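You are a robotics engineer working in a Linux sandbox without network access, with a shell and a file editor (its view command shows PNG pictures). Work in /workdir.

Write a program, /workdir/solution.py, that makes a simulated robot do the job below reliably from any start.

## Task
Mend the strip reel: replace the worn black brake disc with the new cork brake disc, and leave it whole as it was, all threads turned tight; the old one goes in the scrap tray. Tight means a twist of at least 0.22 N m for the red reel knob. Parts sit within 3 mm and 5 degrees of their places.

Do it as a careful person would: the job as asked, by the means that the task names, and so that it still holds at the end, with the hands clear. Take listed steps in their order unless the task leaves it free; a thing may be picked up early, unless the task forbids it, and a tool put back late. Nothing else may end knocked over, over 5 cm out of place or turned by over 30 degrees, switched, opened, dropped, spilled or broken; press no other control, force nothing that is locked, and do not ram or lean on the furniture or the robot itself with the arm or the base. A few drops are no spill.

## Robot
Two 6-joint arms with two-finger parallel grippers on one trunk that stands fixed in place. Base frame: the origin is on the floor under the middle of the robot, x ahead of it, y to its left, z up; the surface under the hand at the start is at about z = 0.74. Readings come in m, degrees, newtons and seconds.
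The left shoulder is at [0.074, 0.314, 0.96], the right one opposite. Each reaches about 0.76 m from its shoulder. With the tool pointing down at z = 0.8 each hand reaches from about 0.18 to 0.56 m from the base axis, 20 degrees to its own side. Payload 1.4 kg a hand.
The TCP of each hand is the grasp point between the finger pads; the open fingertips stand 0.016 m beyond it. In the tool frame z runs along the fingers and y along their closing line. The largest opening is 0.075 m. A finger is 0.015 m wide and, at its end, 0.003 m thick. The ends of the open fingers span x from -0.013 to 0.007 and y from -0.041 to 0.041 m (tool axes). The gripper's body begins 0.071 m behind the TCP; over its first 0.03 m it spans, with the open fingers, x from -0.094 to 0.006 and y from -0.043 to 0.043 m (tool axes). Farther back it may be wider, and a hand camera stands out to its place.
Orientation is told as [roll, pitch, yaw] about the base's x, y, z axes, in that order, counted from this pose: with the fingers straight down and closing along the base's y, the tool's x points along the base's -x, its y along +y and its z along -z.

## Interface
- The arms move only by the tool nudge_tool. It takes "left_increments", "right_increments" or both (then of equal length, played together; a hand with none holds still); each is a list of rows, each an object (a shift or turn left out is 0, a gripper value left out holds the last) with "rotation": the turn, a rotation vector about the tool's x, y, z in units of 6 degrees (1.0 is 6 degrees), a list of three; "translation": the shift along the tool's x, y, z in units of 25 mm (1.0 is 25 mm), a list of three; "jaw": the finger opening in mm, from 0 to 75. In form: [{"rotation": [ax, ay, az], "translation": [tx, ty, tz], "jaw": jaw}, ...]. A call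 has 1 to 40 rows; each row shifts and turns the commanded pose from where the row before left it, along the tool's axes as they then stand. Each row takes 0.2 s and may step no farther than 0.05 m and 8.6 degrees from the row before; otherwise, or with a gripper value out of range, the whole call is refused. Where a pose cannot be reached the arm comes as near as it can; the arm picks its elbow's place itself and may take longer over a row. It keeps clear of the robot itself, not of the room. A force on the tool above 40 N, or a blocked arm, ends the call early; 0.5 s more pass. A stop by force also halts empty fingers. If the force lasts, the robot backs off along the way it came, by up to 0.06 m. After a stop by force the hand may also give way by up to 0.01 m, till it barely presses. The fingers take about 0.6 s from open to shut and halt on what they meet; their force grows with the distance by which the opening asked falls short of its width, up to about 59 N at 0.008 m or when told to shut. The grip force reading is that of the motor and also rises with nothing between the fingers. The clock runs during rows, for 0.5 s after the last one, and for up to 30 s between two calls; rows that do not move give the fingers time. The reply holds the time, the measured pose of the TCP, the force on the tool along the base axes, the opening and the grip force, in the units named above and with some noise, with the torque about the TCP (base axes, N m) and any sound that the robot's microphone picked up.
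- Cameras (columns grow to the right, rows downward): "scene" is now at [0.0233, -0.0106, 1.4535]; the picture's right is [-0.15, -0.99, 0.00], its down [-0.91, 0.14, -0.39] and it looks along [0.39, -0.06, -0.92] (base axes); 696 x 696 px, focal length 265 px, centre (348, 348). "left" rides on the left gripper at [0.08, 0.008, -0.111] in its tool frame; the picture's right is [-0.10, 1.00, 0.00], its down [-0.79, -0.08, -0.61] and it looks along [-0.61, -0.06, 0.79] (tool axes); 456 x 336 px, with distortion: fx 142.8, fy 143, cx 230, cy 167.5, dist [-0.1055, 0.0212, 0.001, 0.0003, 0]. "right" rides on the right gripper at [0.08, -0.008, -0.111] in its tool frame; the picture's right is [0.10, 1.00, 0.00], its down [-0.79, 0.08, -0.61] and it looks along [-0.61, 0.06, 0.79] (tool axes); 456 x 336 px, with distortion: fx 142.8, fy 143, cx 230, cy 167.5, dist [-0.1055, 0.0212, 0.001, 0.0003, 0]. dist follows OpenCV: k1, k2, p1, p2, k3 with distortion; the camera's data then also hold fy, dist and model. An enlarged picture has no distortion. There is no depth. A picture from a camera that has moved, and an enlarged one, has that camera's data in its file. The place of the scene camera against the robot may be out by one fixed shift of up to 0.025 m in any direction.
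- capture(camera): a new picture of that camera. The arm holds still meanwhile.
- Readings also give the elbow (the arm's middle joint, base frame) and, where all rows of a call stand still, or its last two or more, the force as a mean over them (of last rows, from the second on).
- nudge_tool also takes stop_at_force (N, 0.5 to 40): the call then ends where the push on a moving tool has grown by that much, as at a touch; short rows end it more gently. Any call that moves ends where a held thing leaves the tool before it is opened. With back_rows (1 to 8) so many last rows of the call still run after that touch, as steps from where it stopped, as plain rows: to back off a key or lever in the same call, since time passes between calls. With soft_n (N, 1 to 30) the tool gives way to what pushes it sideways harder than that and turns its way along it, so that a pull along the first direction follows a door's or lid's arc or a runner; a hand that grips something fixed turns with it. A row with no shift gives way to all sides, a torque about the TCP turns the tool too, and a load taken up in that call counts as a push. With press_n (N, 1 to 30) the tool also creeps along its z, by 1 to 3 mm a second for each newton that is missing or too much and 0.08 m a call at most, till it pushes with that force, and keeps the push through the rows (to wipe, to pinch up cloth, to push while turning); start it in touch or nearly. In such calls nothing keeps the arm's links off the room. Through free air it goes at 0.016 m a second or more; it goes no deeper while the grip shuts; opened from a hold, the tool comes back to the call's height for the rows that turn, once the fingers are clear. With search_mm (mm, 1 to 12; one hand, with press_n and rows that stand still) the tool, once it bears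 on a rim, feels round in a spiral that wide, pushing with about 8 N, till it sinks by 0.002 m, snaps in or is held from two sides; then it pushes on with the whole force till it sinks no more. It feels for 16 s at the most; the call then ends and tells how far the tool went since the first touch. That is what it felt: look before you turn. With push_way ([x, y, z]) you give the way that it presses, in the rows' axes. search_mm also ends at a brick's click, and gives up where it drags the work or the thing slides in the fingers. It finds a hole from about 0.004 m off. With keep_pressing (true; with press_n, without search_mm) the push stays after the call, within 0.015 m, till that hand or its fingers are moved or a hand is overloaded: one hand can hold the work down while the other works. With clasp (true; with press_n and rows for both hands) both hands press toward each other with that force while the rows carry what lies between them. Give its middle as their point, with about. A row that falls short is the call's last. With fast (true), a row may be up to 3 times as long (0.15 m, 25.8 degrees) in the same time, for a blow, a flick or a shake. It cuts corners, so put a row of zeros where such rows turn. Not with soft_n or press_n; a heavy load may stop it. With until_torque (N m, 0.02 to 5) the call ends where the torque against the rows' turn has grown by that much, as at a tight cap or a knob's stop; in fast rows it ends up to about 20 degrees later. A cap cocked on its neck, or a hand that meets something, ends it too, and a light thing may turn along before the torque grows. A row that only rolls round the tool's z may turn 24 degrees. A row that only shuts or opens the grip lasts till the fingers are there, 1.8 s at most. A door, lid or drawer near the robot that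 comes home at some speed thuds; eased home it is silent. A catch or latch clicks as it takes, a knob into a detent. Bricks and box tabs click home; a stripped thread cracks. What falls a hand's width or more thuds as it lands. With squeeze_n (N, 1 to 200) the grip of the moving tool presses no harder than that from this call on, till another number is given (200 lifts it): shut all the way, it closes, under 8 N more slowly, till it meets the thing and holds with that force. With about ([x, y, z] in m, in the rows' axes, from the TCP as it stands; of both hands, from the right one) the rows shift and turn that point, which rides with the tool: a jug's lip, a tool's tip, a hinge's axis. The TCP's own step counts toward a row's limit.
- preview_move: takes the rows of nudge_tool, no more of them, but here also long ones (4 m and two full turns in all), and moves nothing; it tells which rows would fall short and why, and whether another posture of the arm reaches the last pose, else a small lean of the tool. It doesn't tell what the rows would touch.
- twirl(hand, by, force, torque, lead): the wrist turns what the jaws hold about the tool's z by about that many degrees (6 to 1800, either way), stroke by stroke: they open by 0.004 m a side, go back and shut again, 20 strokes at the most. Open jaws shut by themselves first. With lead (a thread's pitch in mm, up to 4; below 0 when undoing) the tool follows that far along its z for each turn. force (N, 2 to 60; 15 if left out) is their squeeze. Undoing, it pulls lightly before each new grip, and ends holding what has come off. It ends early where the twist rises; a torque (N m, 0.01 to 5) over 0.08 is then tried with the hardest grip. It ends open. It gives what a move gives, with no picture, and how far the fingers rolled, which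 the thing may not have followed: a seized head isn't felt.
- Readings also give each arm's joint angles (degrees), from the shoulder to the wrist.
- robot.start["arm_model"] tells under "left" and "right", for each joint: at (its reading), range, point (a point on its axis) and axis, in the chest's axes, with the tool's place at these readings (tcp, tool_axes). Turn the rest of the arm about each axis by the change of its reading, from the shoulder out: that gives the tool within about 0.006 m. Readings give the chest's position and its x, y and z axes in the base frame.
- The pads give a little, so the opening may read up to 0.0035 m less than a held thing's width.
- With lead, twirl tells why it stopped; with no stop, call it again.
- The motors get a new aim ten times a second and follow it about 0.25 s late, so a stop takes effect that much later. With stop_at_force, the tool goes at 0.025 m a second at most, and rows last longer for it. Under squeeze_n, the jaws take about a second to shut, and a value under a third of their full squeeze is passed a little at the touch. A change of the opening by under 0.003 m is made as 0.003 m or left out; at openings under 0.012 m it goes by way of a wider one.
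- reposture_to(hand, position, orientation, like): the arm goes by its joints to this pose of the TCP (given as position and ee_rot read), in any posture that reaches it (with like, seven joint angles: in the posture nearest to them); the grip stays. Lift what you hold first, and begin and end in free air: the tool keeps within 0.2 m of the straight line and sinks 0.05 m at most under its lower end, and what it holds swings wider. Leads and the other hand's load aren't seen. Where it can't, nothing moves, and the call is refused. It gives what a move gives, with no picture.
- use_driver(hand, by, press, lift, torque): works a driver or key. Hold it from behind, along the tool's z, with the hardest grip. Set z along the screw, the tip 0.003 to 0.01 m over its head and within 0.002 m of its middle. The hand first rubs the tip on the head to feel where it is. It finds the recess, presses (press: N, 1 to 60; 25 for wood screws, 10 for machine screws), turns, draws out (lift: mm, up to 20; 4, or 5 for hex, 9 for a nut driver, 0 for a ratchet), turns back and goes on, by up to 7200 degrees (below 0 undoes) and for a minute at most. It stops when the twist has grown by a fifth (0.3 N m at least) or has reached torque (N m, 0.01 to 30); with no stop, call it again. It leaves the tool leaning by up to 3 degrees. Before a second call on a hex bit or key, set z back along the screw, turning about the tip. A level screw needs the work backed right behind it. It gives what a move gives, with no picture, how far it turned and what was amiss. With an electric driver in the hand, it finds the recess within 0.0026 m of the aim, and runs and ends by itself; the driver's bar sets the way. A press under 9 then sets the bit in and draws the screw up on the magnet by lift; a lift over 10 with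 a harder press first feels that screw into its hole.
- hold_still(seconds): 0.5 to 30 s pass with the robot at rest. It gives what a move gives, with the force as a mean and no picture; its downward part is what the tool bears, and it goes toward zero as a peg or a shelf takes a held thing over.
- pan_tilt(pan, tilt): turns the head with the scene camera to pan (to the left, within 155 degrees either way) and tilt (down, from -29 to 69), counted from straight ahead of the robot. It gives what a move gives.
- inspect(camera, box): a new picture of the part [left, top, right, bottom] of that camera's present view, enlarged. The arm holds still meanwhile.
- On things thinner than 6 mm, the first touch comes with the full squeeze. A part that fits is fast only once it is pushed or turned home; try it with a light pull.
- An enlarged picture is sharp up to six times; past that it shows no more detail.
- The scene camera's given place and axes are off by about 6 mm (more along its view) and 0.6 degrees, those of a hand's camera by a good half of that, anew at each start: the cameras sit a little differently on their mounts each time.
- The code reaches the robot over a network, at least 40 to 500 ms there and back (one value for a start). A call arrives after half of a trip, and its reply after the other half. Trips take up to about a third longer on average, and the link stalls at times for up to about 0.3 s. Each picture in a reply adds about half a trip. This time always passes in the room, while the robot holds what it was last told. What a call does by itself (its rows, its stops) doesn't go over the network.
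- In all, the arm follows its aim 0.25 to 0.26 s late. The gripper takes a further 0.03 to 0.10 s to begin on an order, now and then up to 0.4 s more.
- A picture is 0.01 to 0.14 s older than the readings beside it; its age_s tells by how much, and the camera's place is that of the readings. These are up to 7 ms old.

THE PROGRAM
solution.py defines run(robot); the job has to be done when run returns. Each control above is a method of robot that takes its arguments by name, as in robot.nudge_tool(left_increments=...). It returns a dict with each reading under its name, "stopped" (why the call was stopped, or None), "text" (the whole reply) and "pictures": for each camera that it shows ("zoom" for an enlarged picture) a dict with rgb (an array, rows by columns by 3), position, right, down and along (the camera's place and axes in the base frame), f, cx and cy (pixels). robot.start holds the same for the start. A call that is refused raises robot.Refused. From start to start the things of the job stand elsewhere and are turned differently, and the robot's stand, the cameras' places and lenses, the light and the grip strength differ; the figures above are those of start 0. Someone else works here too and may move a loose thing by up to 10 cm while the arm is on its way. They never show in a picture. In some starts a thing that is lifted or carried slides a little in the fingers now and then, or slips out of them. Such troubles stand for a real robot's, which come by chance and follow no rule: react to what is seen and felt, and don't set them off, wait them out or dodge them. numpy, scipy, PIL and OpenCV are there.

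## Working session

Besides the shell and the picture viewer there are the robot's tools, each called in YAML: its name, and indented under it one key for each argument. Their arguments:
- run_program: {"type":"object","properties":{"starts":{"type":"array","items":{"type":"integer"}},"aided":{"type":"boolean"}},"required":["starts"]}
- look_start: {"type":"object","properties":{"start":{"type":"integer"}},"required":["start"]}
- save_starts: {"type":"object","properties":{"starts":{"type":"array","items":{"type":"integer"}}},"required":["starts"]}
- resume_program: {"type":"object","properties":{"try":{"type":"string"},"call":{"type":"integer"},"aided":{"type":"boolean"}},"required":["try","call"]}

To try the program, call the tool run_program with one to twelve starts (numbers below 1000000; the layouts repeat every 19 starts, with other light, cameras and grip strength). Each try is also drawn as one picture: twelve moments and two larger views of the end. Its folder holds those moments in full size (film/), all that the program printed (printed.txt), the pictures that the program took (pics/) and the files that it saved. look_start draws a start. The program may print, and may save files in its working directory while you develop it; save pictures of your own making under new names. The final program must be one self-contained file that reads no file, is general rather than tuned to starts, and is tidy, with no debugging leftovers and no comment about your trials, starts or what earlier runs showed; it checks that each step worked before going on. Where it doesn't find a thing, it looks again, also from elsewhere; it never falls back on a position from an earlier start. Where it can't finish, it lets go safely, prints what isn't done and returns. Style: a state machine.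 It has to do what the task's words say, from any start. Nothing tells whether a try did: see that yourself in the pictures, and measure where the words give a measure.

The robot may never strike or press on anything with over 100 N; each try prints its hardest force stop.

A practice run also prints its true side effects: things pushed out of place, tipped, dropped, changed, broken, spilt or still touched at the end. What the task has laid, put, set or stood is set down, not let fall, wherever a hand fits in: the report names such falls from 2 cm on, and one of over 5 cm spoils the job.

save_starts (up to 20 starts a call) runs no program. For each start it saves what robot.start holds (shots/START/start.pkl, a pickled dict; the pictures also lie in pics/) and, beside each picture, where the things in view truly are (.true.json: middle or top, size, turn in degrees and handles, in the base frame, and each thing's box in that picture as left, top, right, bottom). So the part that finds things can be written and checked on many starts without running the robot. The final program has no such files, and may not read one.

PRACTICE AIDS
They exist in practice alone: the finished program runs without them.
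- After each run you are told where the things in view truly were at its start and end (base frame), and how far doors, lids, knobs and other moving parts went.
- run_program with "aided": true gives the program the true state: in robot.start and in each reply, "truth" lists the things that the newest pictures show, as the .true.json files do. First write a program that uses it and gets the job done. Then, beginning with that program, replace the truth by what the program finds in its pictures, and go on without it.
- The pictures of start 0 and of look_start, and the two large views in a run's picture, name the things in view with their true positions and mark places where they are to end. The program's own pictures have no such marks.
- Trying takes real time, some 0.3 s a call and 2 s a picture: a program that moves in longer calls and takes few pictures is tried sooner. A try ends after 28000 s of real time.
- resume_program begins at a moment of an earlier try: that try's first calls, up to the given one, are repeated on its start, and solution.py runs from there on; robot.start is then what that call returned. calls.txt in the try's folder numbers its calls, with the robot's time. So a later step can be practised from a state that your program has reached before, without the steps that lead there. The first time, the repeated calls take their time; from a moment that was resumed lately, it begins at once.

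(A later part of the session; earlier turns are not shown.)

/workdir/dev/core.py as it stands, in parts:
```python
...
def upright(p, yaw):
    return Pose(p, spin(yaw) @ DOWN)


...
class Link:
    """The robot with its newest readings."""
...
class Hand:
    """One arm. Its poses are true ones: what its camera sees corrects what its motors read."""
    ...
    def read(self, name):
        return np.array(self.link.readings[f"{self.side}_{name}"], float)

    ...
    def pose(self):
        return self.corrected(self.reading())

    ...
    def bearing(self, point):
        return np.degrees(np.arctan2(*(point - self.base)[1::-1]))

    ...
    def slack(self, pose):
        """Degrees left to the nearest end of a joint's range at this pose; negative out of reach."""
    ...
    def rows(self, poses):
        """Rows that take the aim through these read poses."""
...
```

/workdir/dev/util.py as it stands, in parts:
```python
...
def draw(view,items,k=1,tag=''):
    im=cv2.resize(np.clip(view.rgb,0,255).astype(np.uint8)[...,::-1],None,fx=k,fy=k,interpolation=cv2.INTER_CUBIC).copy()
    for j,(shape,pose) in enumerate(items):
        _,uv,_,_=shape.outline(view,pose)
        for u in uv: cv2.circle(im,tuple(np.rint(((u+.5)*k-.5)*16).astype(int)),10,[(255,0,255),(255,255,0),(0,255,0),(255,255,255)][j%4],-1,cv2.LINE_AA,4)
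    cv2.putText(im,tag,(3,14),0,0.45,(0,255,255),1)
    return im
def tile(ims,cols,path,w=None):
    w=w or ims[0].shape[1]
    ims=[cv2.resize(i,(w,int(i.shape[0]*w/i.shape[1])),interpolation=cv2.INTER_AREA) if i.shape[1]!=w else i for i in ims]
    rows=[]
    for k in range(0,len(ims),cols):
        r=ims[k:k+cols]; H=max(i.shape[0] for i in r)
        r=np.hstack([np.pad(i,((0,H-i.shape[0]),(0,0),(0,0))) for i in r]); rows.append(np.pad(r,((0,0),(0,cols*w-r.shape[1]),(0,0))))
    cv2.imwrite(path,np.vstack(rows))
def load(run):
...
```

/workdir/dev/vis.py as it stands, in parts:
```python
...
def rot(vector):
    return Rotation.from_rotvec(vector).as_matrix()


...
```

```bash
cd /workdir; cat dev/core.py; cat dev/rec.py; cat dev/util.py
```

```text
from vis import *
#---

TABLE = 0.74
WIDE = 75.0
TIP = np.array([7.0, 0.0, 13.0])
TIP_THICKNESS = 3.1
FINGER = np.array([(8, -0.5, 15), (8, 4, 15), (-14, -0.5, 17), (8, 8, -6), (8, 34, -50), (8, 34, -75),
                   (8, -0.5, -75), (-62, -0.5, -75)], float)


class Trouble(Exception):
    """A step did not work."""


def upright(p, yaw):
    return Pose(p, spin(yaw) @ DOWN)


def heading(R):
    """The yaw of a tool that points down."""
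    return np.degrees(np.arctan2(-R[0, 1], R[1, 1]))


def wrap(degrees, period=360.0):
    return (degrees + period / 2) % period - period / 2


def blend(a, b, t):
    turn = Rotation.from_matrix(a.R.T @ b.R).as_rotvec()
    return Pose(a.p + t * (b.p - a.p), a.R @ rot(t * turn))


def ring(centre, radius, count=16):
    a = np.linspace(0, 2 * np.pi, count, endpoint=False)
    return centre + radius * np.c_[np.cos(a), np.sin(a), 0 * a]


def camera_of(picture):
    axes = np.array([picture["right"], picture["down"], picture["along"]]).T
    return Pose(picture["position"], Rotation.from_matrix(axes).as_matrix())


class Link:
    """The robot with its newest readings."""

    def __init__(self, robot):
        self.robot, self.readings = robot, dict(robot.start)

    def __call__(self, control, **arguments):
        try:
            reply = getattr(self.robot, control)(**arguments)
        except self.robot.Refused as refusal:
            raise Trouble(f"{control} was refused: {refusal}") from None
        self.readings.update(reply)
        return reply

    def zoom(self, camera, uv):
        """An enlarged picture of the part of the camera's view that holds these pixels."""
        size = np.array(self.robot.start["pictures"][camera]["rgb"].shape[1::-1])
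        low = np.clip(uv.min(0), 0, size - 24)
        high = np.clip(uv.max(0), low + 24, size)
        box = [int(round(x)) for x in (*low, *high)]
        return View(self("inspect", camera=camera, box=box)["pictures"]["zoom"])


class Hand:
    """One arm. Its poses are true ones: what its camera sees corrects what its motors read."""

    SPREAD = np.r_[np.radians([1.0, 1.0, 3.0, 4.0, 2.0, 0.35, 0.35, 1.0, 1.0]),
                   np.array([6, 6, 8, 8, 8, 3, 3, 3, 3]) * MM]

    def __init__(self, link, side):
        self.link, self.side = link, side
        start = link.robot.start
        model = start["arm_model"][side]
        chest = np.array(start["chest position"])
        joints = np.array(model["point"]) + chest
        tool = Pose(model["tcp"] + chest, Rotation.from_matrix(np.array(model["tool_axes"]).T).as_matrix())
        self.base = np.r_[joints[0, :2], joints[1, 2]]
        self.links = [np.linalg.norm(a - b) for a, b in
                      ((joints[1], self.base), (joints[3], joints[1]), (joints[4], joints[3]))]
        self.crank = tool.inv().apply(joints[6]) * [1, 1, 0]
        self.wrist = np.linalg.norm(joints[4] - tool.apply(self.crank))
        self.limits = np.array(model["range"])
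        self.lens = start["pictures"][side]
        self.aim = self.reading()
        self.given_mount = self.aim.inv() @ camera_of(self.lens)
        self.mount = self.given_mount
        self.error = np.zeros(len(self.SPREAD))
        self.sightings = []

    def read(self, name):
        return np.array(self.link.readings[f"{self.side}_{name}"], float)

    def reading(self):
        return Pose(self.read("position"), Rotation.from_euler("xyz", self.read("ee_rot"), degrees=True).as_matrix() @ DOWN)

    @property
    def pose(self):
        return self.corrected(self.reading())

    @property
    def goal(self):
        return self.corrected(self.aim)

    @property
    def width(self):
        return float(self.read("width")) / MM

    def bearing(self, point):
        return np.degrees(np.arctan2(*(point - self.base)[1::-1]))

    def effects(self, read):
        """How each of the arm's errors shifts and turns the tool at this pose."""
        roll = read.apply(self.crank)
        out = unit((roll - self.base) * [1, 1, 0])
        side, none = np.cross(UP, out), np.zeros(3)
        far, high = ((roll - self.base) @ out - 0.42) / 0.2, (roll[2] - 0.85) / 0.2
        turns = [(UP, self.base), (side, self.base), (read.axis, roll), (side, roll), (out, roll),
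                 (read.R[:, 0], read.p), (read.R[:, 1], read.p), (side * far, roll), (side * high, roll)]
        shifts = [out, side, UP, *np.eye(3)[:2], out * far, out * high, UP * far, UP * high]
        return np.array([np.r_[np.cross(axis, read.p - point), axis] for axis, point in turns]
                        + [np.r_[shift, none] for shift in shifts]).T

    def corrected(self, read):
        change = self.effects(read) @ self.error
        return Pose(read.p + change[:3], rot(change[3:]) @ read.R)

    def command_for(self, pose):
        read = pose
        for _ in range(4):
            change = self.effects(read) @ self.error
            read = Pose(pose.p - change[:3], rot(-change[3:]) @ pose.R)
        return read

    def learn(self, view, seen, place, doubt):
        """Fit the arm's errors to all sightings of upright things at known places (doubt: mm and degrees)."""
        self.sightings.append((view.read, self.effects(view.read), view.tool.inv() @ seen, np.array(place),
                               np.r_[np.array(doubt[:3]) * MM, np.radians([doubt[3]] * 2)]))
        for _ in range(3):
            matrix, vector = np.diag(self.SPREAD ** -2), -self.error / self.SPREAD ** 2
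            for read, effects, relative, where, sigma in self.sightings:
                change = effects @ self.error
                tool = Pose(read.p + change[:3], rot(change[3:]) @ read.R)
                thing = tool @ relative
                miss = np.r_[thing.p - where, thing.axis[:2]] / sigma
                slope = np.r_[effects[:3] + np.cross(effects[3:].T, thing.p - tool.p).T,
                              np.cross(effects[3:].T, thing.axis).T[:2]] / sigma[:, None]
                weight = 1 / np.sqrt(1 + (miss / 2.5) ** 2)
                matrix += slope.T @ (slope * weight[:, None])
                vector -= slope.T @ (miss * weight)
            self.error = self.error + np.linalg.solve(matrix, vector)
        return self.corrected(view.read) @ view.tool.inv() @ seen

    def slack(self, pose):
        """Degrees left to the nearest end of a joint's range at this pose; negative out of reach."""
        read = self.command_for(pose)
        arm = read.apply(self.crank) - self.wrist * read.axis - self.base
        out = unit(arm * [1, 1, 0])
        offset, upper, fore = self.links
        r, z = arm @ out - offset, arm[2]
        cosine = (r * r + z * z - upper ** 2 - fore ** 2) / (2 * upper * fore)
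        if cosine > 1:
            return -30.0 * cosine
        bend = np.arccos(max(cosine, -1))
        forearm = np.arctan2(z, r) - np.arctan2(upper * np.sin(bend), fore + upper * np.cos(bend))
        pitch = 76.2 + np.degrees(forearm - np.arctan2(read.axis @ out, -read.axis[2]))
        roll = abs(wrap(heading(read.R) - self.bearing(self.base + arm)))
        return min(self.limits[4, 1] - pitch, self.limits[6, 1] - roll, (np.degrees(bend) - 8) / 2,
                   self.limits[3, 1] - 13.8 - np.degrees(bend))

    def rows(self, poses):
        """Rows that take the aim through these read poses."""
        rows, last = [], self.aim
        for pose in poses:
            step = last.inv() @ pose
            rows.append({"translation": (step.p / 0.025).tolist(),
                         "rotation": (Rotation.from_matrix(step.R).as_rotvec(degrees=True) / 6).tolist()})
            last = pose
        return rows

    def path(self, goals, step, turn=7.0):
        poses, last = [], self.goal
        for goal in goals:
            turned = np.degrees(Rotation.from_matrix(last.R.T @ goal.R).magnitude())
            count = int(max(np.linalg.norm(goal.p - last.p) / step, turned / turn)) + 1
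            poses += [self.command_for(blend(last, goal, (i + 1) / count)) for i in range(count)]
            last = goal
        return poses

    def nudge(self, rows, **options):
        return self.link("nudge_tool", **{f"{self.side}_increments": rows}, **options)

    def move(self, *goals, step=0.025, turn=7.0, jaw=None, rest=0, **options):
        """Go through these poses; tells why the move was stopped, if it was."""
        poses = self.path(goals, step, turn)
        poses += poses[-1:] * rest
        for first in range(0, len(poses), 40):
            part = poses[first:first + 40]
            rows = self.rows(part)
            if jaw is not None:
                rows[0]["jaw"] = jaw
            stopped = self.nudge(rows, **options)["stopped"]
            self.aim = self.reading() if stopped else part[-1]
            if stopped:
                return stopped
        return None

    def set_jaw(self, opening, **options):
        return self.nudge([{"jaw": float(opening)}, {}], **options)

    def look(self, points):
        """An enlarged picture of these points, with the fingers masked."""
        seen = (self.pose @ self.mount).inv().apply(points)
        seen[:, 2] = np.maximum(seen[:, 2], 0.65 * np.linalg.norm(seen[:, :2], axis=1))
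        lens = self.lens
        matrix = np.array([[lens["f"], 0, lens["cx"]], [0, lens.get("fy", lens["f"]), lens["cy"]], [0, 0, 1]])
        uv = cv2.projectPoints(seen, np.zeros(3), np.zeros(3), matrix, np.array(lens.get("dist", np.zeros(5)), float))[0]
        view = self.link.zoom(self.side, uv.reshape(-1, 2))
        view.read = view.camera @ self.given_mount.inv()
        view.tool = self.corrected(view.read)
        view.camera = view.tool @ self.mount
        for sign in (-1, 1):
            corners = (FINGER + [0, self.width / 2, 0]) * [1, sign, 1] * MM
            hull = cv2.convexHull(np.rint(view.project(view.tool.apply(corners))).astype(np.int32))
            cv2.fillConvexPoly(view.free, hull, 0)
        return view

    def find_fingertips(self):
        """Place the camera against the open fingers, seen over the bare bench."""
        half = (self.width + TIP_THICKNESS) / 2
        corners = [(x, y, TIP[2]) for x in (-14, 26) for y in (-half - 13, half + 13)]
        self.mount = self.given_mount
        view = self.look(self.pose.apply(np.array(corners) * MM))
        x, y = np.meshgrid(np.arange(-10, 22, 0.1), np.arange(-11, 11, 0.1), indexing="ij")
        tips = []
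        for sign in (-1, 1):
            plane = np.dstack([x, y + sign * half, 0 * x + TIP[2]])
            warmth = sample(view.map("warm"), view.project(view.tool.apply(plane * MM)))
            bench, finger = np.median(warmth[-30:]), np.percentile(warmth[:40], 92)
            covered = warmth > (bench + finger) / 2
            end = np.argmax(covered.sum(1) < 12)
            if finger - bench < 0.25 or end < 30 or covered[end + 15:].mean() > 0.01 or covered[end - 12].sum() > 45:
                return False
            tips.append([x[end, 0], plane[end - 12:end - 4, :, 1][covered[end - 12:end - 4]].mean(), TIP[2]])
        tips, eye = np.array(tips), self.mount.p / MM
        off = eye + (tips.mean(0) - eye) * 2 * half / (tips[1, 1] - tips[0, 1]) - TIP
        if np.linalg.norm(off) > 14 or abs(tips[1, 0] - tips[0, 0]) > 2.5:
            return False
        self.mount = self.given_mount.shifted(-off * MM)
        return True
#---
import pickle as _pk
np.set_printoptions(precision=2,suppress=True,linewidth=200)
_LOG=[]
_call=Link.__call__
def _rec(self,control,**a):
    r=_call(self,control,**a); _LOG.append((control,a,{k:v for k,v in r.items() if k!='pictures'})); return r
Link.__call__=_rec
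_VIEWS=[]
_zoom=Link.zoom
def _z(self,camera,uv):
    v=_zoom(self,camera,uv); v.name=camera; v.n=len(_LOG); v.fits=[]; _VIEWS.append(v); return v
Link.zoom=_z
def _save():
    out=[]
    for v in _VIEWS:
        out.append(dict(name=v.name,n=v.n,jpg=cv2.imencode('.png',v.rgb.astype(np.uint8))[1],cam=(v.camera.p,v.camera.R),f=v.f,centre=v.centre,free=np.packbits(v.free),
                        tool=(v.tool.p,v.tool.R) if hasattr(v,'tool') else None,read=(v.read.p,v.read.R) if hasattr(v,'read') else None,fits=v.fits))
    _pk.dump((_LOG,out),open('log.pkl','wb'))
def show(h,tag=''):
    r=h.link.readings; s=h.side; e=(h.reading().p-h.aim.p)/MM
    print(tag,'t%.0f'%r['clock'],'p',h.pose.p/MM,'yaw %.1f'%heading(h.pose.R),'err',e.round(1),'rerr',Rotation.from_matrix(h.reading().R@h.aim.R.T).as_rotvec(degrees=True).round(1),'F',r[s+'_contact_force'],'T',r[s+'_wrist_torque'],'w %.1f'%h.width,r[s+'_grip_force'],r['stopped'] or '')
def extra(r):
    return ' | '.join(l for l in r['text'].split('\n') if not l.startswith(('left_','right_','chest','head','clock','left joints','right joints')))
def truth(r,name):
    for t in r.get('truth',[]):
        if t['name']==name and 'centre' in t: return t
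_run=run
def run(robot):
    try: _run(robot)
    finally: _save()
import pickle,glob,sys,numpy as np,cv2
np.set_printoptions(precision=2,suppress=True,linewidth=200)
def draw(view,items,k=1,tag=''):
    im=cv2.resize(np.clip(view.rgb,0,255).astype(np.uint8)[...,::-1],None,fx=k,fy=k,interpolation=cv2.INTER_CUBIC).copy()
    for j,(shape,pose) in enumerate(items):
        _,uv,_,_=shape.outline(view,pose)
        for u in uv: cv2.circle(im,tuple(np.rint(((u+.5)*k-.5)*16).astype(int)),10,[(255,0,255),(255,255,0),(0,255,0),(255,255,255)][j%4],-1,cv2.LINE_AA,4)
    cv2.putText(im,tag,(3,14),0,0.45,(0,255,255),1)
    return im
def tile(ims,cols,path,w=None):
    w=w or ims[0].shape[1]
    ims=[cv2.resize(i,(w,int(i.shape[0]*w/i.shape[1])),interpolation=cv2.INTER_AREA) if i.shape[1]!=w else i for i in ims]
    rows=[]
    for k in range(0,len(ims),cols):
        r=ims[k:k+cols]; H=max(i.shape[0] for i in r)
        r=np.hstack([np.pad(i,((0,H-i.shape[0]),(0,0),(0,0))) for i in r]); rows.append(np.pad(r,((0,0),(0,cols*w-r.shape[1]),(0,0))))
    cv2.imwrite(path,np.vstack(rows))
def load(run):
    import vis
    log,vs=pickle.load(open(f'/workdir/runs/{run}/log.pkl','rb')); out=[]
    for d in vs:
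        v=vis.View.__new__(vis.View); v.rgb=cv2.imdecode(d['jpg'],1).astype(np.float32); v.camera=vis.Pose(*d['cam']); v.f=d['f']; v.centre=d['centre']
        h,w=v.rgb.shape[:2]; v.free=np.unpackbits(d['free'])[:h*w].reshape(h,w); v.maps={}; v.name=d['name']; v.n=d['n']; v.fits=d['fits']
        if d['tool']: v.tool=vis.Pose(*d['tool']); v.read=vis.Pose(*d['read'])
        out.append(v)
    return log,out
```

```bash
cd /workdir; cat dev/e3.py; echo ------; cat dev/e2.py | head -150; echo -----; cat dev/cal.py; cat dev/mont.py; ls runs; ls runs/006_start18/pics | head -80
```

```text
#---
FL=Shape().drum('warm',70,0,2.5).solid(19,51,71).solid(22,8,31)
def run(robot):
    link=Link(robot); L=Hand(link,'left'); R=Hand(link,'right')
    k=np.array(truth(robot.start,'red reel knob')['centre']); base=np.r_[k[:2],0.787]
    L.move(upright([0.33,0.38,0.93],0),upright([0.33,0.38,0.84],0))
    L.find_fingertips()
    L.move(upright([0.33,0.38,0.9],0))
    def see():
        v=L.look(ring(base,0.09)); p=search(v,FL,Pose(base),0.025,0.012); p,q=refine(v,FL,p)
        return L.learn(v,p,base,(.8,.8,.5,.25))
    for d,yaw in [([-0.03,0,.05],0),([0.02,0,.05],0),([0,0,.045],-70),([0,0,.045],60),([0,0,.04],0)]:
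        L.move(upright(k+d,yaw),rest=2); p=see()
    at=lambda z,yaw=0,d=(0,0): upright([k[0]+d[0],k[1]+d[1],z],yaw)
    L.move(at(0.89,-80)); show(L,'air')
    for i in range(4):
        L.move(at(0.89,70)); L.move(at(0.89,-80)); show(L,'air')
    print(L.rows(L.path([at(0.89,70)],0.025))[:2])
    z=0.854
    L.move(at(z,-80),jaw=50)
    for i in range(3):
        L.set_jaw(33); show(L,'shut')
        L.move(at(z,70)); show(L,'turned')
        L.set_jaw(50); show(L,'open')
        L.move(at(z,-80)); show(L,'back')
    for i in range(3):
        L.set_jaw(33); L.move(at(z,70)); L.move(at(z+0.004,70),rest=2); L.move(at(z,70),jaw=50,rest=2); L.move(at(z,-80)); show(L,'with pull')
------
#---
FL=Shape().drum('warm',70,0,2.5).solid(19,51,71).solid(22,8,31)
def run(robot):
    link=Link(robot); L=Hand(link,'left'); R=Hand(link,'right')
    k=np.array(truth(robot.start,'red reel knob')['centre']); base=np.r_[k[:2],0.787]
    R.move(upright([0.22,-0.5,0.98],-30))
    L.move(upright([0.33,0.38,0.93],0),upright([0.33,0.38,0.84],0))
    print(L.find_fingertips(),(L.mount.p-L.given_mount.p)/MM)
    L.move(upright([0.33,0.38,0.9],0))
    def see():
        v=L.look(ring(base,0.09)); p=search(v,FL,Pose(base),0.025,0.012); p,q=refine(v,FL,p)
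        return L.learn(v,p,base,(.8,.8,.5,.25))
    for d,yaw in [([-0.03,0,.05],0),([0.02,0,.05],0),([0,0,.045],-70),([0,0,.045],60),([0,0,.04],0)]:
        L.move(upright(k+d,yaw),rest=2); p=see()
    at=lambda z,yaw=0,d=(0,0): upright([k[0]+d[0],k[1]+d[1],z],yaw)
    def tr(name):
        t=truth(link('capture',camera='left'),name); return t and (t['centre'],t['yaw'],t['tilt'])
    z=0.854
    L.move(at(0.89,-80),at(z,-80),jaw=50)
    for i in range(24):
        L.set_jaw(0,squeeze_n=25); w=L.width
        if i==0:
            for a in range(-78,-50,3): L.move(at(z,a),rest=2); show(L,'  break')
        z+=1.25e-3*150/360
        L.move(at(z,70)); f0=L.read('contact_force')[2]; z0=L.pose.p[2]; t0=L.read('wrist_torque')[2]
        L.move(at(z+0.004,70),rest=2); rose=(L.pose.p[2]-z0)/MM
        print(i,'w %.1f'%w,'tz',t0,'f',f0,L.read('contact_force'),'rose %.1f'%rose,tr('red reel knob'))
        if rose>3 and L.read('contact_force')[2]>-3: break
        L.move(at(z,70),jaw=50,rest=2); L.move(at(z,-80))
    def shots(z,r=0.04):
        L.look(ring(base,0.085)); L.look(np.r_[ring(np.r_[k[:2],z],r),ring(np.r_[k[:2],0.85],r/2)])
    def scene():
        p=robot.start['pictures']['scene']; v=View(p); link.zoom('scene',v.project(np.r_[ring(np.r_[k[:2],.75],0.07),ring(np.r_[k[:2],.86],0.02)]))
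    def park(xy,zt,name,r):
        L.move(at(L.goal.p[2],0)); L.look(ring(L.pose.p+UP*(.74-zt),r+0.012))
        L.move(upright([*xy,L.goal.p[2]],0)); show(L,name); L.look(ring(L.pose.p+UP*(.74-zt),r+0.012)); print(tr(name)); scene()
        L.move(upright([*xy,zt+0.01],0)); L.move(upright([*xy,zt-0.008],0),step=0.003,stop_at_force=4); show(L,'touch')
        L.set_jaw(70); L.move(L.goal.shifted([0,0,0.04])); L.look(ring(np.r_[xy,0.75],r+0.02)); print(tr(name))
        L.move(upright([*xy,0.9],0),at(0.9),rest=2)
    L.move(at(z+0.02,70),step=0.005); shots(0.85,0.03)
    park((0.36,0.36),0.756,'red reel knob',0.02); shots(0.83,0.03)
    for name,zg,z0,zup,xy,r in [('yellow brake spring',0.837,0.818,0.885,(0.30,0.33),0.015),('black star keeper',0.818,0.795,0.893,(0.44,0.45),0.07),('brass coil reel',0.813,0.787,0.895,(0.29,0.47),0.07),('worn black brake disc',0.792,0.776,0.885,(0.27,0.25),0.03)]:
        L.move(at(zg),step=0.012,rest=2); L.look(ring(np.r_[k[:2],z0+0.01],r+0.012))
        L.set_jaw(0,squeeze_n=30); show(L,'grip'); print(tr(name))
        for zz in np.linspace(zg,zup,4)[1:]:
            L.move(at(zz),step=0.006); show(L,'  up')
        shots(zup-(zg-z0),r+0.01)
        L.move(at(zup,0,(0.05,0)),rest=2); shots(0.79,0.04)
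        park(xy,0.74+zg-z0,name,r); shots(0.8,0.04)
    L.move(at(0.86,0,(0.03,0)),rest=2); shots(0.8,0.04)
    L.move(at(0.87,0,(0.0,0)),rest=2); shots(0.83,0.02)
-----
from util import *
from vis import *
def calib(shape,items,fixed,names=None,rounds=1):
    # items: (view,pose); fixed: {edge:(sr,sz)} priors
    E=len(shape.edges); N=len(items); A=[];b=[];ed=[]; poses=[]
    for i,(v,p) in enumerate(items):
        p,q=refine(v,shape,p,loose=(30,30,30,5,5,getattr(shape,'turns',0))); poses.append((p,q))
        pts,uv,n,e=shape.outline(v,p); off,st=find_edges(v,shape,uv,n,e,max(3,1.3*MM*v.scale(p.p)))
        f=lambda P,pp:(n*(v.project(pp.apply(P))-uv)).sum(1)
        J=np.zeros((len(pts),6*N+2*E))
        for k in range(6): J[:,6*i+k]=f(pts,nudged(p,np.eye(6)[k]*0.01))/0.01
        out=unit(pts*[1,1,0]+1e-12)
        J[np.arange(len(pts)),6*N+2*e]=f(pts+out*1e-5,p)/0.01; J[np.arange(len(pts)),6*N+2*e+1]=f(pts+UP*1e-5,p)/0.01
        ok=st>0.12; A.append(J[ok]); b.append(off[ok]); ed.append(e[ok])
    A=np.vstack(A); b=np.concatenate(b); ed=np.concatenate(ed)
    pr=np.r_[np.tile([30,30,30,5,5,1e-3],N),np.concatenate([fixed.get(k,(1,1)) for k in range(E)])]
    x=np.zeros(A.shape[1])
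    for wd in(4,3,2,1.5,1,1,.7,.7):
        w=1/(1+((A@x-b)/wd)**2)**2; H=A.T@(A*w[:,None])+np.diag(1/pr**2); x=np.linalg.solve(H,A.T@(w*b))
    sd=np.sqrt(np.diag(np.linalg.inv(H)))
    for k in range(E):
        m=ed==k
        if m.sum(): print(k,shape.edges[k][0],'n',m.sum(),'dr %.2f(%.2f) dz %.2f(%.2f)'%(x[6*N+2*k],sd[6*N+2*k],x[6*N+2*k+1],sd[6*N+2*k+1]),'mad %.2f'%np.median(abs((A@x-b)[m])))
    return poses
import sys,cv2,numpy as np,os
# usage: mont.py out cols width files...
out,cols,w=sys.argv[1],int(sys.argv[2]),int(sys.argv[3])
ims=[]
for f in sys.argv[4:]:
    i=cv2.imread(f); h=int(i.shape[0]*w/i.shape[1]); i=cv2.resize(i,(w,h),interpolation=cv2.INTER_AREA if w<i.shape[1] else cv2.INTER_CUBIC)
    cv2.putText(i,os.path.basename(f)[:-4],(3,14),0,0.5,(0,255,255),1); ims.append(i)
rows=[]
for k in range(0,len(ims),cols):
    r=ims[k:k+cols]; H=max(i.shape[0] for i in r)
    r=[np.pad(i,((0,H-i.shape[0]),(0,0),(0,0))) for i in r]; r=np.hstack(r); rows.append(np.pad(r,((0,0),(0,cols*w-r.shape[1]),(0,0))))
cv2.imwrite(out,np.vstack(rows))
002_start18
003_start18
004_start12
004_start18
004_start2
004_start7
004_start8
004_start9
005_start18
006_start18
007_start18
000_left.json
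000_left.png
000_right.json
000_right.png
000_scene.json
000_scene.png
004_zoom.json
004_zoom.png
007_zoom.json
007_zoom.png
010_zoom.json
010_zoom.png
013_zoom.json
013_zoom.png
016_zoom.json
016_zoom.png
018_zoom.json
018_zoom.png
038_left.json
038_left.png
046_left.json
046_left.png
054_left.json
054_left.png
062_left.json
062_left.png
070_left.json
070_left.png
078_left.json
078_left.png
086_left.json
086_left.png
093_left.json
093_left.png
101_left.json
101_left.png
108_left.json
108_left.png
115_left.json
115_left.png
123_left.json
123_left.png
130_left.json
130_left.png
137_left.json
137_left.png
144_left.json
144_left.png
151_left.json
151_left.png
158_left.json
158_left.png
165_left.json
165_left.png
172_left.json
172_left.png
174_zoom.json
174_zoom.png
175_zoom.json
175_zoom.png
177_zoom.json
177_zoom.png
179_zoom.json
179_zoom.png
180_left.json
180_left.png
181_zoom.json
181_zoom.png
186_zoom.json
186_zoom.png
188_left.json
188_left.png
190_zoom.json
190_zoom.png
191_zoom.json
191_zoom.png
193_zoom.json
193_zoom.png
195_left.json
195_left.png
```

View /workdir/runs/006_start18/film.png

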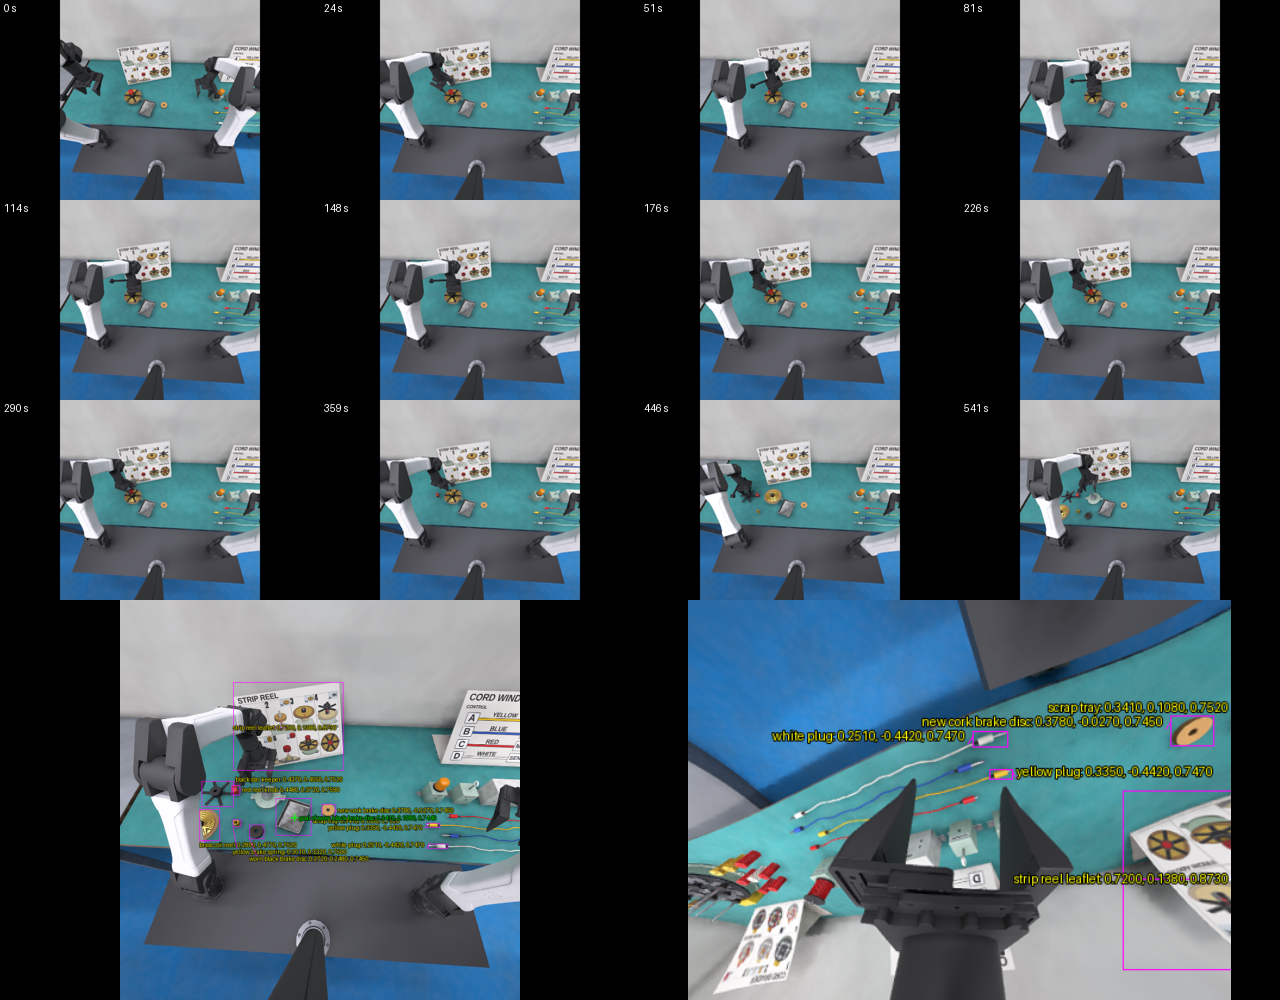

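```bash
cd /workdir/dev; cat > t7.py <<'EOF'
from util import *
log,V=load('006_start18')
ims=[]
for i in [5,6,7,8,9,12,13,14,15,16,17,18,19,20,22,23,24,25,26,27]:
    v=V[i]; im=draw(v,[],1,str(i)); 
    c,_=cv2.findContours(1-v.free,cv2.RETR_LIST,cv2.CHAIN_APPROX_NONE); cv2.drawContours(im,c,-1,(0,0,255),1)
    ims.append(im)
tile(ims,4,'/workdir/v/a.png',456)
ims=[]
for i in [28,29,30,31,33,34,36,38,39,41,42,44,45,46,47,48,49,50,51,52]:
    v=V[i]; im=draw(v,[],1,str(i)); 
    c,_=cv2.findContours(1-v.free,cv2.RETR_LIST,cv2.CHAIN_APPROX_NONE); cv2.drawContours(im,c,-1,(0,0,255),1)
    ims.append(im)
tile(ims,4,'/workdir/v/b.png',456)
EOF
python3 t7.py
```

```text
(no output)
```

View /workdir/v/a.png

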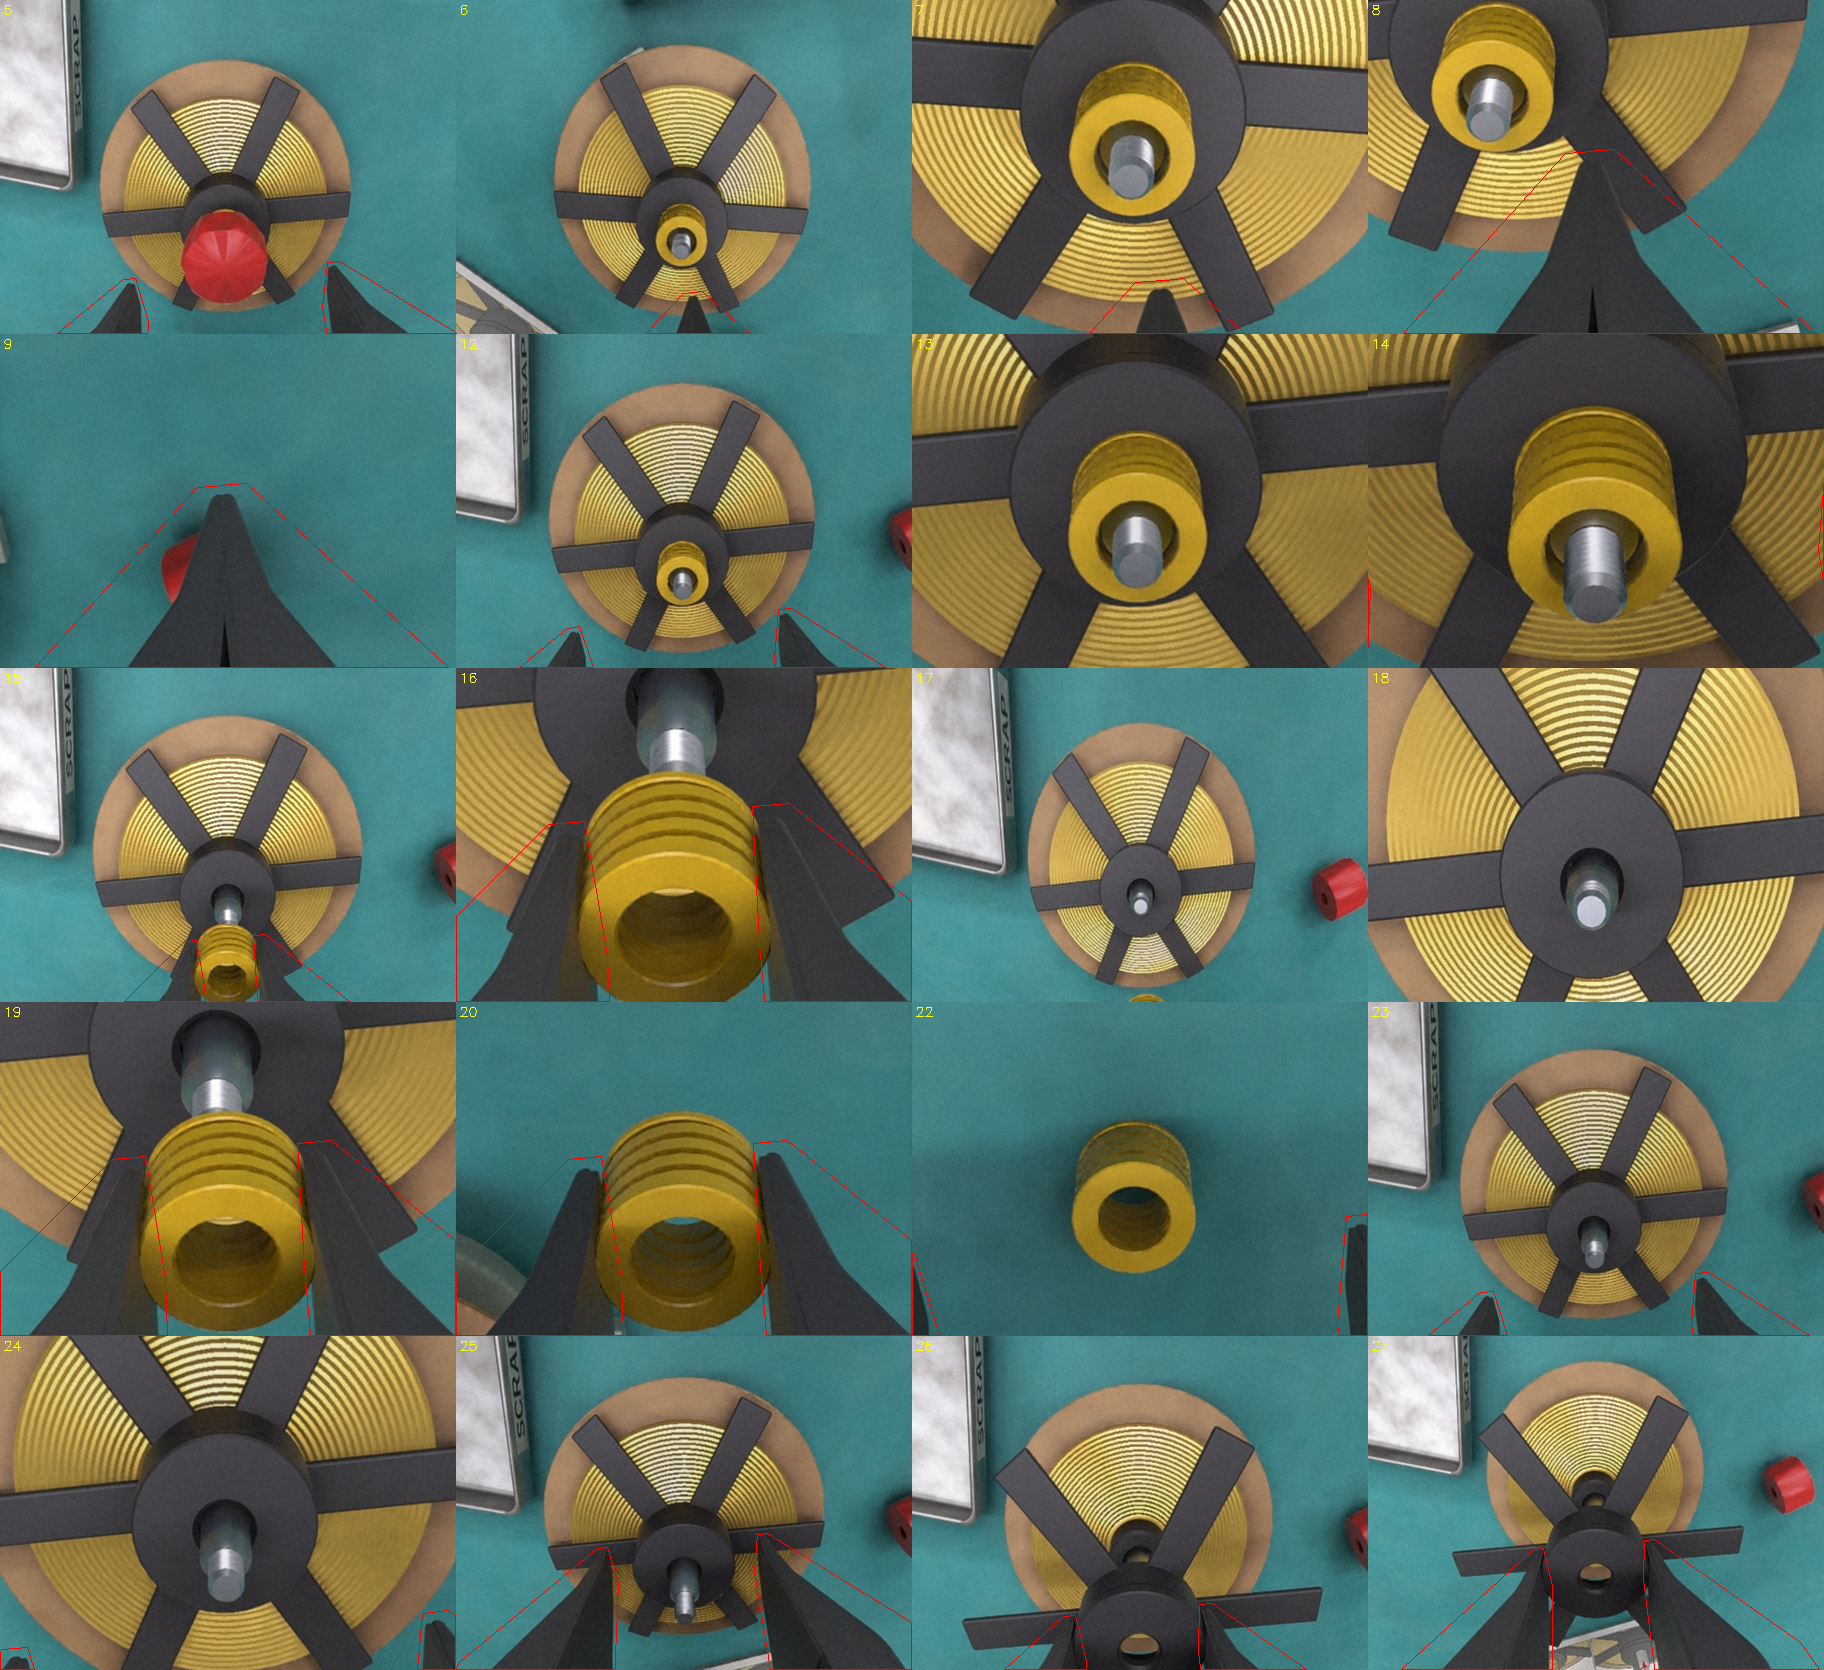

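View /workdir/v/b.png

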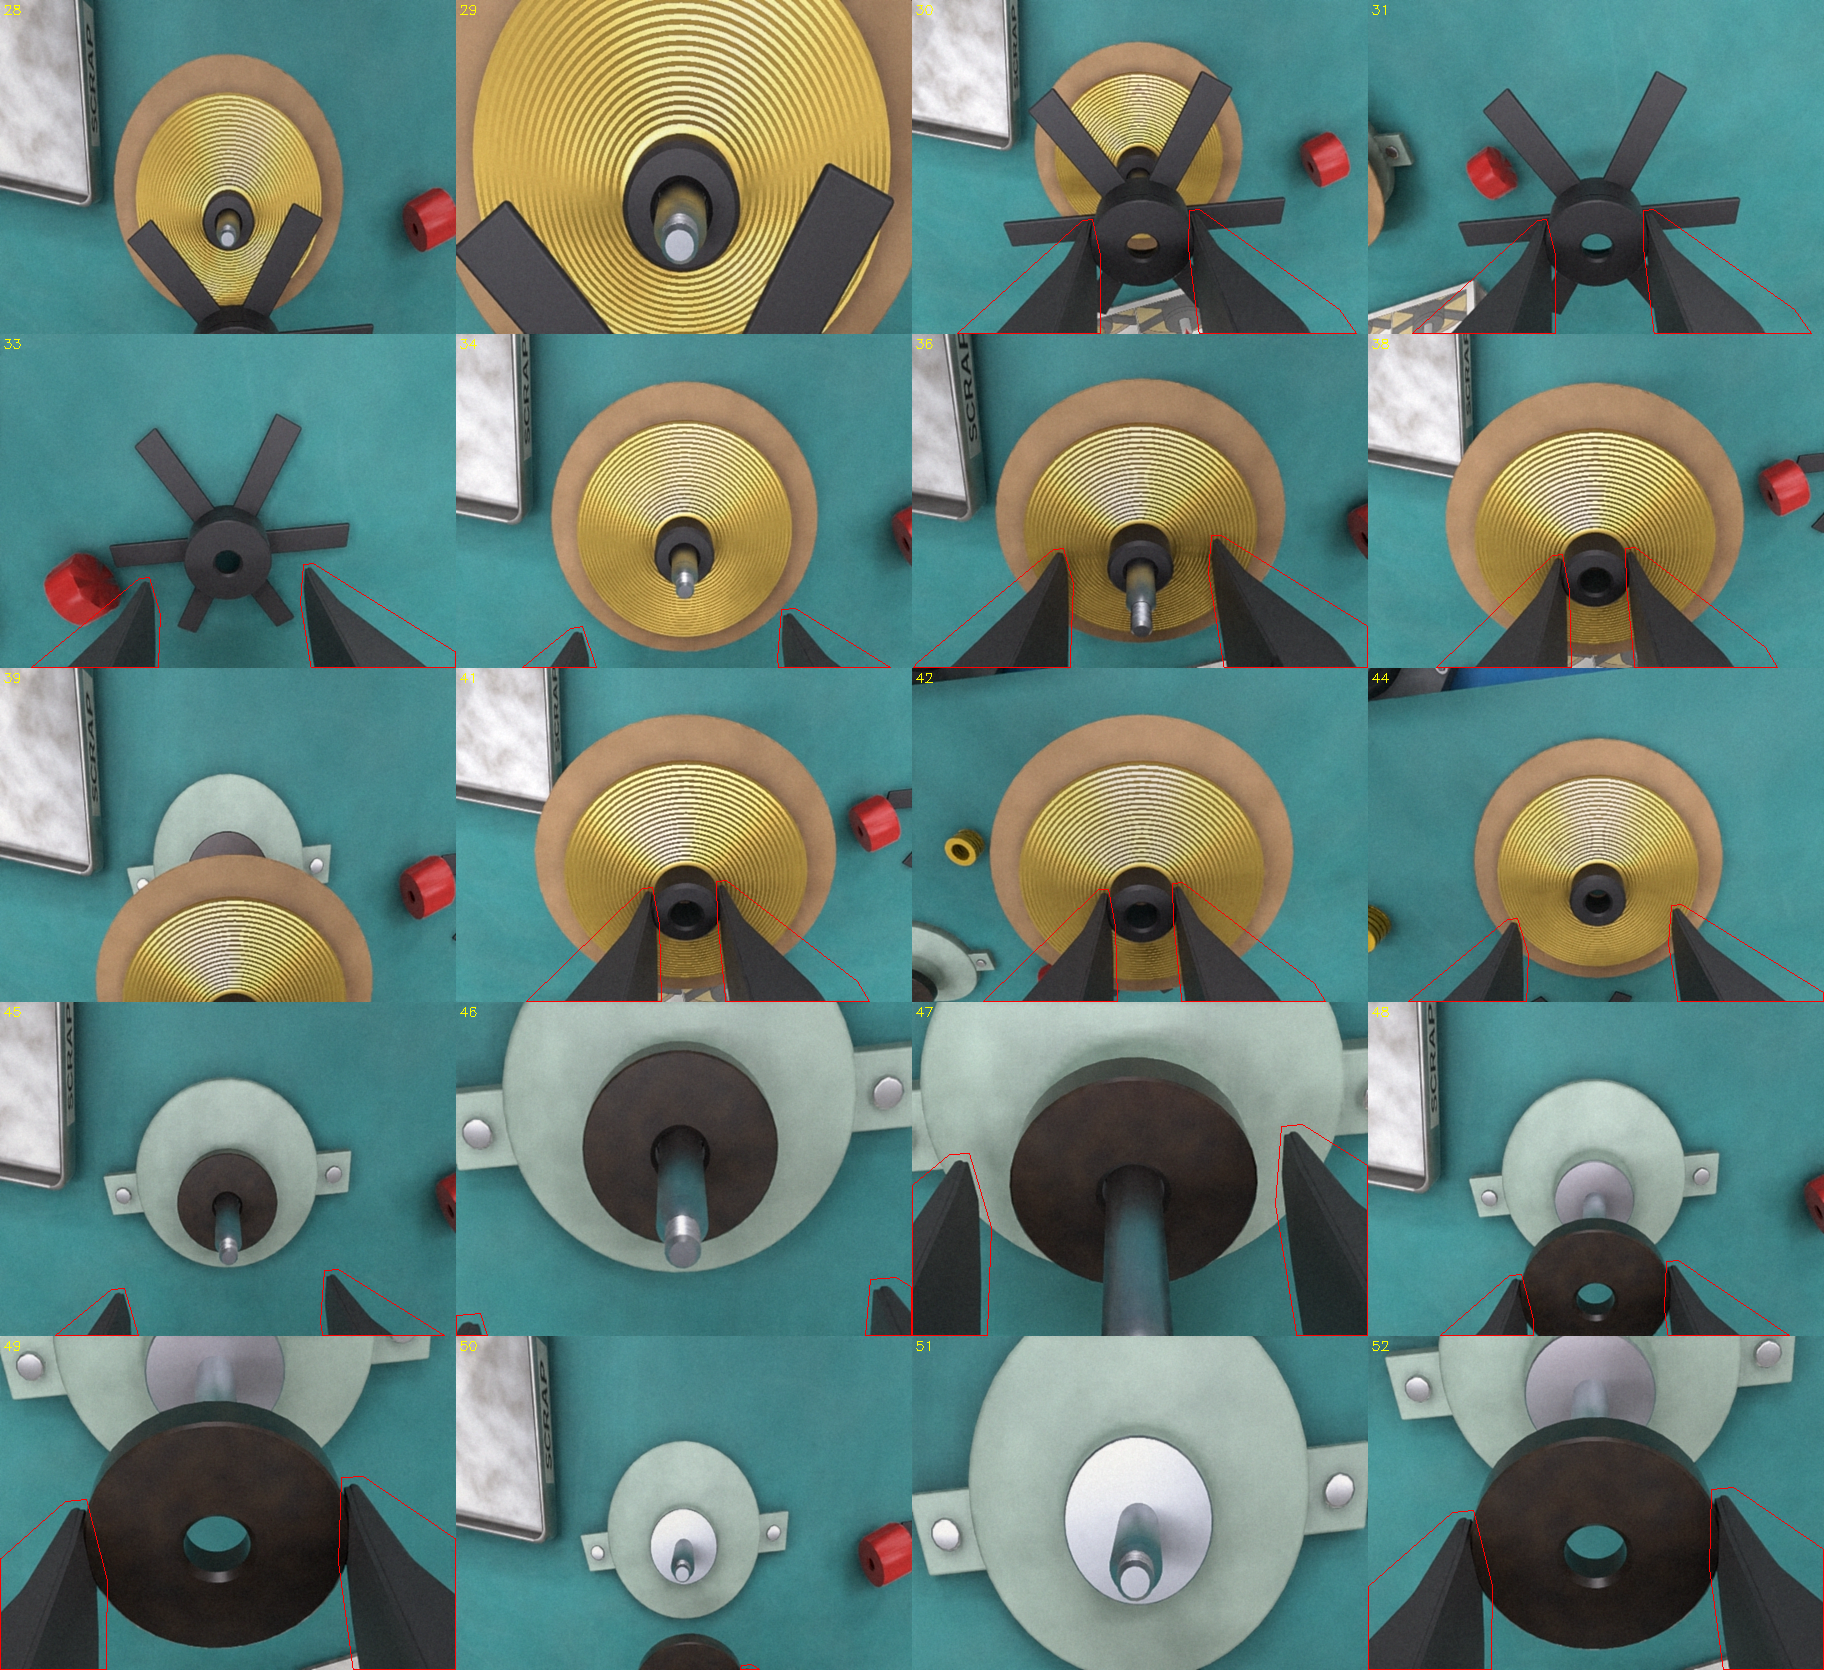

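```bash
cd /workdir/dev; python3 - <<'EOF'
s=open('core.py').read()
s=s.replace('''            rows.append({"translation": (step.p / 0.025).tolist(),
                         "rotation": (Rotation.from_matrix(step.R).as_rotvec(degrees=True) / 6).tolist()})''','''            turn = Rotation.from_matrix(step.R).as_rotvec()
            rows.append({"translation": (step.p @ rot(turn / 2) / 0.025).tolist(),
                         "rotation": (np.degrees(turn) / 6).tolist()})''')
open('core.py','w').write(s)
EOF
cat > t8.py <<'EOF'
from util import *
from core import *
import json
class Rb:
    Refused=Exception
for s in range(19):
    rb=Rb(); rb.start=pickle.load(open(f'/workdir/shots/{s}/start.pkl','rb'))
    link=Link(rb); H={k:Hand(link,k) for k in('left','right')}
    T={}
    for f in glob.glob(f'/workdir/shots/{s}/pics/*.true.json')+glob.glob(f'/workdir/shots/{s}/*.true.json'):
        d=json.load(open(f)); d=d['things'] if isinstance(d,dict) and 'things' in d else d
        for t in d:
            if 'centre' in t: T[t['name']]=t
    line=f'{s:2d}'
    for n in('brass coil reel','new cork brake disc','scrap tray'):
        if n not in T: line+=' | ?'; continue
        c=np.array(T[n]['centre']); line+=' | %s %.3f %.3f'%(n[:5],*c[:2])
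        for k,h in H.items():
            ok=[y for y in range(-115,116,5) if min(h.slack(upright([*c[:2],z],y+h.bearing(c))) for z in(0.76,0.888))>2]
            if ok: line+=' %s r%.2f %d..%d'%(k[0],np.hypot(*(c-h.base)[:2]),min(abs(np.array(ok))),max(ok))
    line+=' leaf '+str(np.round(T['strip reel leaflet']['centre'][:2],2))+' %.0f'%T['strip reel leaflet']['yaw']
    print(line, [np.round(h.pose.p,2).tolist() for h in H.values()])
EOF
python3 t8.py
```

```text
Traceback (most recent call last):
  File "/workdir/dev/t8.py", line 21, in <module>
    line+=' leaf '+str(np.round(T['strip reel leaflet']['centre'][:2],2))+' %.0f'%T['strip reel leaflet']['yaw']
                                ~^^^^^^^^^^^^^^^^^^^^^^
KeyError: 'strip reel leaflet'
```

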